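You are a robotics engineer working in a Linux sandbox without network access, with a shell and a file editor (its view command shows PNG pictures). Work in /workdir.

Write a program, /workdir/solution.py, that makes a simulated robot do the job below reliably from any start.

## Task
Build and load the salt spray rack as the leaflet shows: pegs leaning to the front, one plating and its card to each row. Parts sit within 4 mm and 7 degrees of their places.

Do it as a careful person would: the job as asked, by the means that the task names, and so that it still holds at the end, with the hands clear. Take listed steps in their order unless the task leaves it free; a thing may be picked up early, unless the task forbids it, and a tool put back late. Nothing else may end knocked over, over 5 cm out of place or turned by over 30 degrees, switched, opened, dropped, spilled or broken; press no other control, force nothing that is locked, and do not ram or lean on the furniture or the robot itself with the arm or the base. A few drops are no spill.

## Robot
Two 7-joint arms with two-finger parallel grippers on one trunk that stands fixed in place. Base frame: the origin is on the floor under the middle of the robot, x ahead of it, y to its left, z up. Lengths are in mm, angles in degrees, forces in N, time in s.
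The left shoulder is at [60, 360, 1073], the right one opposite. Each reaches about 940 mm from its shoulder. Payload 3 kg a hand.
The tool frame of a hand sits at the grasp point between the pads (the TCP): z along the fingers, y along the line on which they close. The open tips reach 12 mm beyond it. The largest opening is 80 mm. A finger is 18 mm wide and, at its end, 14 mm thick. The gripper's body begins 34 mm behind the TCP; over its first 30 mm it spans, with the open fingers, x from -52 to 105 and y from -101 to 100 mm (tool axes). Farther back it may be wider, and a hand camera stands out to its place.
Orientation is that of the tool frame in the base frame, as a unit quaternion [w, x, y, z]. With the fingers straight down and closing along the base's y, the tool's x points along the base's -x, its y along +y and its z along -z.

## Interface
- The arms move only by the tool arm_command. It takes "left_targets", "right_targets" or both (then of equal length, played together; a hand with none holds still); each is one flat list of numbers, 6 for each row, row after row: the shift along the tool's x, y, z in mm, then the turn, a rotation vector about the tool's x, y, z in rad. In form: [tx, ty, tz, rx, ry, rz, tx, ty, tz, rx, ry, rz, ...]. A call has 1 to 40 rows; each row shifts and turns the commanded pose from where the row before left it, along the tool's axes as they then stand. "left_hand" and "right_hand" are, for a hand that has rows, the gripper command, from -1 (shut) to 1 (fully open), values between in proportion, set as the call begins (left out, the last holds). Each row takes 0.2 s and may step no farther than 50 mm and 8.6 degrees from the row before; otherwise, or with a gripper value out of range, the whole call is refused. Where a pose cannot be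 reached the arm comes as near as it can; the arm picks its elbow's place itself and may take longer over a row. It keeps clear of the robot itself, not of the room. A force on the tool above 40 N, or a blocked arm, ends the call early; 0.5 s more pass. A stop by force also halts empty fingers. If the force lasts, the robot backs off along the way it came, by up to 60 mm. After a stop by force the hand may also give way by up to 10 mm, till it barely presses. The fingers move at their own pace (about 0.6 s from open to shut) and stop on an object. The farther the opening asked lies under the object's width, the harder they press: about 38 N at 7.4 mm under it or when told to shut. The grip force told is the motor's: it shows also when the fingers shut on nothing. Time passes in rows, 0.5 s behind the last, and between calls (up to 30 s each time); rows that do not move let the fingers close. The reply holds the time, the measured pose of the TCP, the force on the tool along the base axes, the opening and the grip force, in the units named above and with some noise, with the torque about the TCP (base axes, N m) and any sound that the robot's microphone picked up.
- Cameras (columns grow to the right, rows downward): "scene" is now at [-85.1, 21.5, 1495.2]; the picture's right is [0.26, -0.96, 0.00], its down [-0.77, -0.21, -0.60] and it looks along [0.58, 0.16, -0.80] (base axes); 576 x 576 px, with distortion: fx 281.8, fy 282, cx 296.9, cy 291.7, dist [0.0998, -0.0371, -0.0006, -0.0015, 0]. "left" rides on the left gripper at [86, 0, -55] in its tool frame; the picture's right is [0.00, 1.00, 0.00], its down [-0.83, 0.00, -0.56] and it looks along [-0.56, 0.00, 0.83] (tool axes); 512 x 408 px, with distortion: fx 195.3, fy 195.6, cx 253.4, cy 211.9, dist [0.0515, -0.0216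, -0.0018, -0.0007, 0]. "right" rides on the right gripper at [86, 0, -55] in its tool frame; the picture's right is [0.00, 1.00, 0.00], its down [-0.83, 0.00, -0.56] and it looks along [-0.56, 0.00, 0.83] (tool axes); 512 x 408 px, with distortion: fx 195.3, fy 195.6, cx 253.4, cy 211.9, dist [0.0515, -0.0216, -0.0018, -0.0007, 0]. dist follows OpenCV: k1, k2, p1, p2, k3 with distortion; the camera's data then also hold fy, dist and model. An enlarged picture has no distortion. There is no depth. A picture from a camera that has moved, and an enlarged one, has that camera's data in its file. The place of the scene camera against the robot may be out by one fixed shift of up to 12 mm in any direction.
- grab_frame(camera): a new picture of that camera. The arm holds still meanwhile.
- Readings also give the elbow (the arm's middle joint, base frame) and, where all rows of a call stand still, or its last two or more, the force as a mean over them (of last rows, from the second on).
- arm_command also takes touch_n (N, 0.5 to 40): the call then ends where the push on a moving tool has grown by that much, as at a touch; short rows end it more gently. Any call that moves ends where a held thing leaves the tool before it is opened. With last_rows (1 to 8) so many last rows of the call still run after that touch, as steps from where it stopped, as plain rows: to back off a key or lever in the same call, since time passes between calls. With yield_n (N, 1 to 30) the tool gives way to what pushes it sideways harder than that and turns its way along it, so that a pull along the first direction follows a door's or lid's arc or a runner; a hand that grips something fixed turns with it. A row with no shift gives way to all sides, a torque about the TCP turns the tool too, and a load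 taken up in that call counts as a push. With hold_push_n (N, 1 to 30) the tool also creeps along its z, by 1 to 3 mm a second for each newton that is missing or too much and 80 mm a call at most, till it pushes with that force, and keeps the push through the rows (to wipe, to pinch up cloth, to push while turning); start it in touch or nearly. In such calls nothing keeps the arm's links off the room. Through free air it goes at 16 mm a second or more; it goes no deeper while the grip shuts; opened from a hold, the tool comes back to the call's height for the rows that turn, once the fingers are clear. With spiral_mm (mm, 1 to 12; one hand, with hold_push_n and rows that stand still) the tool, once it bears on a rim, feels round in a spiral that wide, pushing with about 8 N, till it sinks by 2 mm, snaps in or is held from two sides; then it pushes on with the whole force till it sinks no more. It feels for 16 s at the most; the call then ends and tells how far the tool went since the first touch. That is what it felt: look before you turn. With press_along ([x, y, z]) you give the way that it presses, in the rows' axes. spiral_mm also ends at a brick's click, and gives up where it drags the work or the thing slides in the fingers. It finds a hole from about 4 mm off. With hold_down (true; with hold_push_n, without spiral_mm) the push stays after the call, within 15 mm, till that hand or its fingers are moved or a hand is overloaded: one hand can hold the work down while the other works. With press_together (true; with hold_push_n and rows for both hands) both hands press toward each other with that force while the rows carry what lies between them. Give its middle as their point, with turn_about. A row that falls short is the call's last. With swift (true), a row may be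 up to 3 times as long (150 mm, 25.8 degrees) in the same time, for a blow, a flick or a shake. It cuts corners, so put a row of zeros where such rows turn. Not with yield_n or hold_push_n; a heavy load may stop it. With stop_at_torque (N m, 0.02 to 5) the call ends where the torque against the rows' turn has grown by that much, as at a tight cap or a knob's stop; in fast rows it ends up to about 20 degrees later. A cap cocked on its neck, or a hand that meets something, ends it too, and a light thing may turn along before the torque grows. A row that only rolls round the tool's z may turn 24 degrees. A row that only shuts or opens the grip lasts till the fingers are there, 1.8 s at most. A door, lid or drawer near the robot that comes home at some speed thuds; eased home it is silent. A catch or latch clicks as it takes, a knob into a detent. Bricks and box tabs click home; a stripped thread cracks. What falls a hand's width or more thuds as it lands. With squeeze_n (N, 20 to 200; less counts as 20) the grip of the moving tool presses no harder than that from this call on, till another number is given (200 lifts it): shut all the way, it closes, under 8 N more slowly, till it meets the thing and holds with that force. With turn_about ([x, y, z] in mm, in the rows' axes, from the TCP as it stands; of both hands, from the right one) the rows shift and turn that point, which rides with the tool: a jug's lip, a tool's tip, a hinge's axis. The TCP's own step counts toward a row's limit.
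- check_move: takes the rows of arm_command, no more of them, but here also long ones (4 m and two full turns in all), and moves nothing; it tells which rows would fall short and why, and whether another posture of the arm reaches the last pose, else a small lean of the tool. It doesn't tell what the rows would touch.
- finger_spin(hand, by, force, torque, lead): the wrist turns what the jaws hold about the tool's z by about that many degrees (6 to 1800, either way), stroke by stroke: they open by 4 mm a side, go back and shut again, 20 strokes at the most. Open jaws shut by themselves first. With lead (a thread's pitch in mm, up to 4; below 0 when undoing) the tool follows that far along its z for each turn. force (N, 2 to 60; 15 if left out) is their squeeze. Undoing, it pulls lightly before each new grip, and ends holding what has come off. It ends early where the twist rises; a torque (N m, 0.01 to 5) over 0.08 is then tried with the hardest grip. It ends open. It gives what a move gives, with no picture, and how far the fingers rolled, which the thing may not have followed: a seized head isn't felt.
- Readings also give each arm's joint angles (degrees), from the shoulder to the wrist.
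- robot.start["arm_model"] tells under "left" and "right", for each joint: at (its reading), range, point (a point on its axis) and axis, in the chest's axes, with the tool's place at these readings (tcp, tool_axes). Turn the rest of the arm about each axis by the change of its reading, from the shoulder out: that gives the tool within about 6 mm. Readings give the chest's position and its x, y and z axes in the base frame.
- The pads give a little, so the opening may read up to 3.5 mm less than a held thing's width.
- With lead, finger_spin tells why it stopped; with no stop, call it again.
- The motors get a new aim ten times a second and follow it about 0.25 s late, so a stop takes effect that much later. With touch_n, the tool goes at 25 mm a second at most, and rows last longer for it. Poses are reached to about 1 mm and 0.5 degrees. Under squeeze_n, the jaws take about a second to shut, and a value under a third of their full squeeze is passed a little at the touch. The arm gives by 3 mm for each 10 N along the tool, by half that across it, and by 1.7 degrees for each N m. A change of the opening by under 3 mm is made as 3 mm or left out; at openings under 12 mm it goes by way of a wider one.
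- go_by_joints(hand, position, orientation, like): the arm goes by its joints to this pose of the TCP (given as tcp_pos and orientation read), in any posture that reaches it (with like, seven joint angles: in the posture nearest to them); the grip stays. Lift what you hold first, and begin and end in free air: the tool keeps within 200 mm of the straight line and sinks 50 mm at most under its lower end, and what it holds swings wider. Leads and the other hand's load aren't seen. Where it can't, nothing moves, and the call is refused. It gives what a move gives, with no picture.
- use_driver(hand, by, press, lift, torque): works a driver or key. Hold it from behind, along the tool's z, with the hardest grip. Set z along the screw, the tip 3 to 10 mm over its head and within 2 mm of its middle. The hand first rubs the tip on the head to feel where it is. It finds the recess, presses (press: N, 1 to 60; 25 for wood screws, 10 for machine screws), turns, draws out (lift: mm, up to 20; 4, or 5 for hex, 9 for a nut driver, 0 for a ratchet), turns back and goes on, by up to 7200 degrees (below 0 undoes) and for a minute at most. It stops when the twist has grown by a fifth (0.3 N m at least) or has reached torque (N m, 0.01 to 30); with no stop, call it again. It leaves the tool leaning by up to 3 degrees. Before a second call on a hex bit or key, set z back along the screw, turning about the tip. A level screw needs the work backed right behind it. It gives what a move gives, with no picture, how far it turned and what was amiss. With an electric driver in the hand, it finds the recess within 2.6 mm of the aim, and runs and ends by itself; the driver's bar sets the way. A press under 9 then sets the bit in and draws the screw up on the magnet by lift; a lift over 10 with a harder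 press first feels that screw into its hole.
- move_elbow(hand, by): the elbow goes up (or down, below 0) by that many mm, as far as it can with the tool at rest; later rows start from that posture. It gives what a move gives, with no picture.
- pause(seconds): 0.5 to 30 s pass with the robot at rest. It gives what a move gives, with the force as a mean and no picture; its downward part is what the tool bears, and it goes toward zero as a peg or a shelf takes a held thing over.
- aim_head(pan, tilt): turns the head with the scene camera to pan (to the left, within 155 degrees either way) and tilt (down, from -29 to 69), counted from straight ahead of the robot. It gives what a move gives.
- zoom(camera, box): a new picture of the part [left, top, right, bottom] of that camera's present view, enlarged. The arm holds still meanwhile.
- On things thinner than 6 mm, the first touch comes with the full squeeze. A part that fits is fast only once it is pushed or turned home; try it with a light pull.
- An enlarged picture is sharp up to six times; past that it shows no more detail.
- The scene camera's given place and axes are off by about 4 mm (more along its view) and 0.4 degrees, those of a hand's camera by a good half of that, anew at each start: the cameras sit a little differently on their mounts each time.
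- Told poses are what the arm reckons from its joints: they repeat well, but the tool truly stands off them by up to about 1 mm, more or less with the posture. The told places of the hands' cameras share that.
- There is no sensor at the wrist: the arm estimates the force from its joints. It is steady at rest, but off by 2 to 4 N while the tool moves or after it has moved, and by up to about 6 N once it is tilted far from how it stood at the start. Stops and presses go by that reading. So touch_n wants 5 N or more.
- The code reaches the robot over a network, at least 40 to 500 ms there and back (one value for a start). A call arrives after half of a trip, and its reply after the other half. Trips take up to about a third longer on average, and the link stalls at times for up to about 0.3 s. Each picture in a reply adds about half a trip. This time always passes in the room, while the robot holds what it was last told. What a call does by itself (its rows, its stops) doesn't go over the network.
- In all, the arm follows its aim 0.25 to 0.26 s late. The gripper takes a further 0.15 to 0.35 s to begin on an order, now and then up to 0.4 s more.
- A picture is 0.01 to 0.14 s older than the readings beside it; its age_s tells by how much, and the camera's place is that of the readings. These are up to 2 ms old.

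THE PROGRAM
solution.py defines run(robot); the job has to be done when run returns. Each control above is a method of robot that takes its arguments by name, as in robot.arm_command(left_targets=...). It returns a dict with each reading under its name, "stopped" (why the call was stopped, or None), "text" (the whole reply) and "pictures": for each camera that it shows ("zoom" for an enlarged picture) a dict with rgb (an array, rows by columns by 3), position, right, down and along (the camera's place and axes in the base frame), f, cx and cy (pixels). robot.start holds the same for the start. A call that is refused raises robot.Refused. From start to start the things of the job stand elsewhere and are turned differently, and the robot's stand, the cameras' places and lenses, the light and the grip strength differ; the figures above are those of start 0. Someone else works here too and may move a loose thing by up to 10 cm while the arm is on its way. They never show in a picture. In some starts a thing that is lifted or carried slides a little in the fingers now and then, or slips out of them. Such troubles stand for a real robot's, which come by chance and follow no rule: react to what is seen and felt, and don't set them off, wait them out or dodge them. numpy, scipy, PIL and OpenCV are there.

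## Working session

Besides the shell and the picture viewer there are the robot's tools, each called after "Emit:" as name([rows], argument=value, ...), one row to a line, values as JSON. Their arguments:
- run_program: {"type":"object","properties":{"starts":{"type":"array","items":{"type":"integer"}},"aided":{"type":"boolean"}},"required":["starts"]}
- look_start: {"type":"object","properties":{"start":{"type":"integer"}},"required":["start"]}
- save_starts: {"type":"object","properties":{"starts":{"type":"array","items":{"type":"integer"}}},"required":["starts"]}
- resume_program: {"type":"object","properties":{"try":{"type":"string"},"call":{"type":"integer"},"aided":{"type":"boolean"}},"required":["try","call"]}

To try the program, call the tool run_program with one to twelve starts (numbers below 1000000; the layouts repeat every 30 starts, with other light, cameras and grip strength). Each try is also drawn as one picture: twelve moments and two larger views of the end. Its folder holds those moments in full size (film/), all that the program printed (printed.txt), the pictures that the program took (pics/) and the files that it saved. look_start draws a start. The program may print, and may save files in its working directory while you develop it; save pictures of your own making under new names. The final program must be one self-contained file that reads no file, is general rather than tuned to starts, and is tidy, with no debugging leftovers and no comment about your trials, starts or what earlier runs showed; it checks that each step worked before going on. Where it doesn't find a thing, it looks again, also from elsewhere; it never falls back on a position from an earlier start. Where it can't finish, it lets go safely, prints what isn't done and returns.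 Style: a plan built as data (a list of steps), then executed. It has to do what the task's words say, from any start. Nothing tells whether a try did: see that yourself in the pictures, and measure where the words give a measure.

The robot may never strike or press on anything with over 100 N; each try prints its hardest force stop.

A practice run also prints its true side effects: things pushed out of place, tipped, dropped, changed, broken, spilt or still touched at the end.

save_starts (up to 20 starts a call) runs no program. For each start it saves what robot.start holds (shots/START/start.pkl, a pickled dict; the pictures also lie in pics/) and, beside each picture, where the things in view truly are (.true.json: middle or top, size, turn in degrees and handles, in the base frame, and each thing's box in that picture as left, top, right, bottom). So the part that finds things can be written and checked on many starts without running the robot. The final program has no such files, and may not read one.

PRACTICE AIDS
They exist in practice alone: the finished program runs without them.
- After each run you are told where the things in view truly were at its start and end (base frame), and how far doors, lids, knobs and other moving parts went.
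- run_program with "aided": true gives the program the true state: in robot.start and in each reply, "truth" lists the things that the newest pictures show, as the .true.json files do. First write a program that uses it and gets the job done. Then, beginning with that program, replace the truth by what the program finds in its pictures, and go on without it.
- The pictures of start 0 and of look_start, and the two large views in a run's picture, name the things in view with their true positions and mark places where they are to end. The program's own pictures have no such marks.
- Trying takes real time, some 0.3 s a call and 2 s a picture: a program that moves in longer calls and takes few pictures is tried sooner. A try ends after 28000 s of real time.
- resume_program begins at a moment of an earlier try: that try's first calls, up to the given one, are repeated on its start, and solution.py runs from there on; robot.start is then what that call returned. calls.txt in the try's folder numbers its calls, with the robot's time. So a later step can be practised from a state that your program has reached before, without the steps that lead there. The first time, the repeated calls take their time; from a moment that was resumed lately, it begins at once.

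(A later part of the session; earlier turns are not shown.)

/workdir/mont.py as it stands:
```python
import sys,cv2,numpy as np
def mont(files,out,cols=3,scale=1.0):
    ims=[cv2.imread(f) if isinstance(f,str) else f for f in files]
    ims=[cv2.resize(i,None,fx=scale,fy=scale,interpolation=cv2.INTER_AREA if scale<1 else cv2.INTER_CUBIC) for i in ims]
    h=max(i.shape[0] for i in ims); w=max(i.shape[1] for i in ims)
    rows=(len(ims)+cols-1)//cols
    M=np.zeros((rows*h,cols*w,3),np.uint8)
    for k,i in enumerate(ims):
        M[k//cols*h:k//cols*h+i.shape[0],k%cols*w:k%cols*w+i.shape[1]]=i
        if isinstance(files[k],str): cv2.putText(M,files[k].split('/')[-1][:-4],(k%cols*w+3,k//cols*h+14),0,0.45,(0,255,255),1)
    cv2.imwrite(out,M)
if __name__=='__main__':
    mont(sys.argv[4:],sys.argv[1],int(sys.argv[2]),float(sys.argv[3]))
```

```bash
cd /workdir; cat runs/006_start0/printed.txt
```

```text
move left [ 430.  216. 1100.] err [ 0.8 -1.  -0.4] [-0.11 -0.23  0.  ] None [13.1, -28.1, 7.5, 142.4, 3.7, 65.3, 18.2] 1.7
move left [402.  163.  942.2] err [-1.3  0.9  1.3] [ 0.11  0.23 -0.23] None [16.1, -14.7, 14.6, 155.7, 6.2, 38.8, 25.5] 3.2
zoom base (410, 512, 3) 300.6 256.2 224.2
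move left [440.  163.  914.1] err [-0.3 -0.3 -0.6] [-0.17  0.17  0.44] None [14.0, 1.6, 11.4, 140.5, 7.6, 52.1, 19.5] 4.7
zoom base (410, 512, 3) 300.2 255.2 204.2
move left [440.8 154.  937.8] err [ 0.2 -0.3  0.4] [ 0.15 -0.12 -0.28] None [13.3, -6.7, 12.9, 148.1, 17.8, 40.3, 72.8] 7.3
zoom base (410, 512, 3) 300.6 254.8 225.6
move left [440.8 172.  937.8] err [ 0.2 -0.3 -0. ] [-0.02 -0.08  0.54] None [16.9, -4.7, 11.1, 144.3, -5.8, 48.8, -28.6] 11.6
zoom base (410, 512, 3) 300.6 255.1 226.0
move left [447.8 173.2 937.8] err [-0.5 -0.   0.3] [ 0.01  0.18 -0.14] None [18.2, -6.1, 10.1, 147.1, -12.7, 42.8, -62.0] 13.7
zoom base (410, 512, 3) 300.6 254.9 225.0
move left [463.1 163.  889.8] err [ 1.2  0.2 -0.5] [ 0.17 -0.07 -0.44] None [16.1, 7.5, 8.0, 137.1, 6.8, 49.3, 19.6] 17.4
zoom slot (410, 512, 3) 1002.2 -345.6 665.4
zoom slot (410, 512, 3) 990.1 -208.7 -22.7
move left [236.4 242.  875.5] err [ 59.7 -20.2   3.5] [ 0.22  6.79 -0.13] None [-22.1, -61.2, 78.7, 173.7, 76.6, 59.6, -15.7] 21.4
zoom end (410, 512, 3) 475.4 197.7 204.5
zoom end (410, 512, 3) 984.6 -181.0 122.0
zoom end (410, 512, 3) 984.0 395.3 240.5
move left [339.  242.  908.9] err [-0.1 -0.7  0. ] [-0.31  0.13  0.27] None [-61.1, -43.9, 81.2, 149.5, 44.3, 83.4, -19.7] 24.2
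zoom end (410, 512, 3) 474.9 255.0 205.7
zoom end (410, 512, 3) 983.5 10.8 201.6
zoom end (410, 512, 3) 984.6 464.1 209.4
move left [278.3 290.  913.5] err [ 8.2 -6.5 -0.3] [ 1.92  2.86 -6.51] None [-37.9, -98.4, 78.3, 173.7, 76.3, 101.5, -85.7] 28.0
zoom end (410, 512, 3) 474.9 267.7 162.1
zoom end (410, 512, 3) 981.4 142.7 207.6
zoom end (410, 512, 3) 983.1 384.5 23.8
move left [278.3 194.  913.5] err [ 0.2  0.6 -0.3] [ 0.21 -0.14 -0.1 ] None [-21.1, -83.0, 76.4, 170.8, 75.5, 84.9, 48.0] 32.7
zoom end (410, 512, 3) 474.6 255.1 158.9
zoom end (410, 512, 3) 980.5 157.4 -78.3
zoom end (410, 512, 3) 982.2 361.3 283.2
move left [ 372.  500. 1000.] err [-0.1 -0.6  0.8] [0.11 0.34 0.  ] None [-75.9, -48.7, 52.2, 157.7, 40.9, 64.5, -56.3] 36.0
move left [303.7 521.  898.9] err [ 0.7  0.9 -0.7] [-0.23 -0.11 -0.11] None [-77.7, -38.7, 58.4, 171.5, 50.6, 43.5, -67.2] 37.5
zoom bar (410, 512, 3) 339.0 257.7 172.0
zoom bar (410, 512, 3) 979.7 261.7 -114.5
zoom bar (410, 512, 3) 979.7 262.6 443.2
move left [372.  554.7 868.9] err [0.4 0.3 0.4] [-0.14  0.18 -0.12] None [-138.7, -23.3, 99.5, 145.5, 49.4, 66.7, 12.0] 41.7
zoom bar (410, 512, 3) 339.1 255.3 205.7
zoom bar (410, 512, 3) 986.8 692.9 209.4
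zoom bar (410, 512, 3) 985.7 -181.5 208.8
move left [372.  451.4 845.5] err [-0.7  0.3 -0.3] [ 0.51 -0.38  0.2 ] None [-84.3, -42.4, 94.3, 165.0, 70.1, 34.3, 33.8] 44.6
zoom bar (410, 512, 3) 339.3 255.1 143.3
zoom bar (410, 512, 3) 987.8 678.1 22.1
zoom bar (410, 512, 3) 987.8 -173.4 18.5
move left [359.9 589.5 845.5] err [-0.5 -0.2 -0.1] [ 0.35  0.26 -0.13] None [-112.2, 5.4, 71.5, 156.9, 7.0, 26.8, -127.0] 50.8
zoom bar (410, 512, 3) 339.3 254.0 141.5
zoom bar (410, 512, 3) 990.1 -148.5 -29.5
zoom bar (410, 512, 3) 987.8 690.8 63.7
move left [ 330.  100. 1080.] err [1.1 0.8 2.6] [ 0.11 -0.34 -0.11] None [-39.3, -80.3, 57.3, 141.7, 58.0, 101.0, -7.0] 56.1
move left [ 330.  100. 1080.] err [-0.7  0.2  0. ] [ 0.23  0.11 -0.11] None [-39.0, -80.1, 57.6, 141.9, 58.1, 101.1, -6.9] 57.1
zoom hand (576, 576, 3) 856.1 235.7 469.5
move left [ 330.  100. 1080.] err [ 0.2  0.  -0.1] [ 0.09 -0.21 -0.28] None [-40.8, -82.9, 57.6, 141.6, 59.4, 103.2, 37.1] 59.3
zoom hand (576, 576, 3) 856.1 235.7 469.5
move left [ 330.  100. 1080.] err [ 0.6  0.2 -0.4] [-0.08 -0.08  0.4 ] None [-41.2, -83.0, 57.6, 141.4, 59.5, 103.7, 81.2] 61.6
zoom hand (576, 576, 3) 856.1 235.7 469.5
move left [ 330.  100. 1080.] err [ 0.9 -0.3 -0.5] [ 0.16 -0.16  0.32] None [-15.2, -50.4, 49.9, 145.2, 37.6, 76.2, -78.9] 67.3
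zoom hand (576, 576, 3) 856.1 235.7 469.5
move left [ 330.  100. 1080.] err [-0.8 -0.8  0.5] [ 0.08 -0.24 -0.49] None [-15.0, -50.8, 49.8, 145.3, 37.7, 76.5, -78.1] 70.0
zoom hand (576, 576, 3) 856.1 235.7 469.5
move left [ 330.  100. 1080.] err [-0.3  0.7 -0.3] [-0.34 -0.23 -0.23] None [-30.4, -68.0, 56.8, 143.3, 50.6, 90.0, -0.1] 73.5
zoom hand (576, 576, 3) 856.1 235.7 469.5
move left [ 400.  450. 1080.] err [ 2.4 -0.4 -0.9] [0.46 0.23 0.46] None [-58.4, -45.0, 38.0, 149.4, 27.7, 71.5, -39.6] 76.2
move right [ 400. -250. 1040.] err [-0.3  0.3 -0.9] [ 0.11 -0.23  0.  ] None [7.1, -32.8, 10.8, 155.0, 6.7, 57.4, 12.6] 77.9
move right [ 399.9 -130.   917.6] err [-0.8  0.5  1.1] [ 0.02  0.33 -0.23] None [12.1, -4.6, 20.6, 147.4, 9.9, 46.0, 25.0] 79.4
zoom nuts (410, 512, 3) 339.4 256.3 226.7
zoom nuts (410, 512, 3) 1175.2 274.2 168.7
zoom nuts (410, 512, 3) 1181.4 -5.5 386.1
move right [ 417.1 -100.4  856.5] err [ 0.8 -0.1 -0.5] [ 0.03 -0.03  0.05] None [15.4, 14.3, 22.5, 134.7, -16.3, 52.1, -9.5] 82.8
zoom nuts (410, 512, 3) 339.5 253.8 228.9
zoom nuts (410, 512, 3) 1178.9 425.0 224.1
zoom nuts (410, 512, 3) 1180.7 -23.5 73.9
move right [ 542.5 -184.2  883.2] err [-0.1 -0.5  0.6] [-0.43 -0.18  0.51] None [5.8, 12.0, 13.8, 134.9, -4.4, 33.4, 5.4] 85.8
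zoom cards (410, 512, 3) 436.2 255.4 162.8
zoom cards (410, 512, 3) 1173.9 255.1 90.3
move right [ 620.1 -158.9  878.1] err [-37.3  -7.1   2.2] [ 0.33 -8.77  0.06] stopped in row 4 (right hand): the arm was blocked (hand on something outside); the commanded pose is now the measured one [8.1, 25.4, 13.0, 111.6, -5.9, 60.1, 6.3] 88.8
zoom cards (410, 512, 3) 436.2 265.4 182.9
zoom cards (410, 512, 3) 1175.2 282.8 145.8
move right [ 561.7 -207.9  883.2] err [-0.   0.1 -0. ] [ 0.2   0.11 -0.26] None [-1.9, 13.9, 18.4, 132.6, -8.2, 34.4, -37.5] 91.4
zoom cards (410, 512, 3) 436.2 255.4 161.3
zoom cards (410, 512, 3) 1173.9 255.1 86.2
83.86751794815063
```

```bash
cd /workdir; P=runs/006_start0/pics; ls $P/*zoom.png | wc -l; F=($(ls $P/*zoom.png)); python3 mont.py pics/m.png 3 1.1 ${F[@]:0:7};  python3 mont.py pics/m2.png 3 1.1 ${F[@]:7:12}; python3 mont.py pics/m3.png 3 1.1 ${F[@]:19:12}; python3 mont.py pics/m4.png 3 1 ${F[@]:31:6}; python3 mont.py pics/m5.png 3 1.1 ${F[@]:37:12}; head -20 runs/006_start0/calls.txt | cut -c1-250
```

```text
49
1 1.7 s arm_command
2 3.2 s arm_command
3 3.4 s zoom
4 4.7 s arm_command
5 4.9 s zoom
6 7.3 s arm_command
7 7.6 s zoom
8 11.6 s arm_command
9 11.8 s zoom
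10 13.7 s arm_command
11 13.9 s zoom
12 17.4 s arm_command
13 17.6 s zoom
14 17.9 s zoom
15 21.4 s arm_command
16 21.7 s zoom
17 22.0 s zoom
18 22.3 s zoom
19 24.2 s arm_command
20 24.4 s zoom
```

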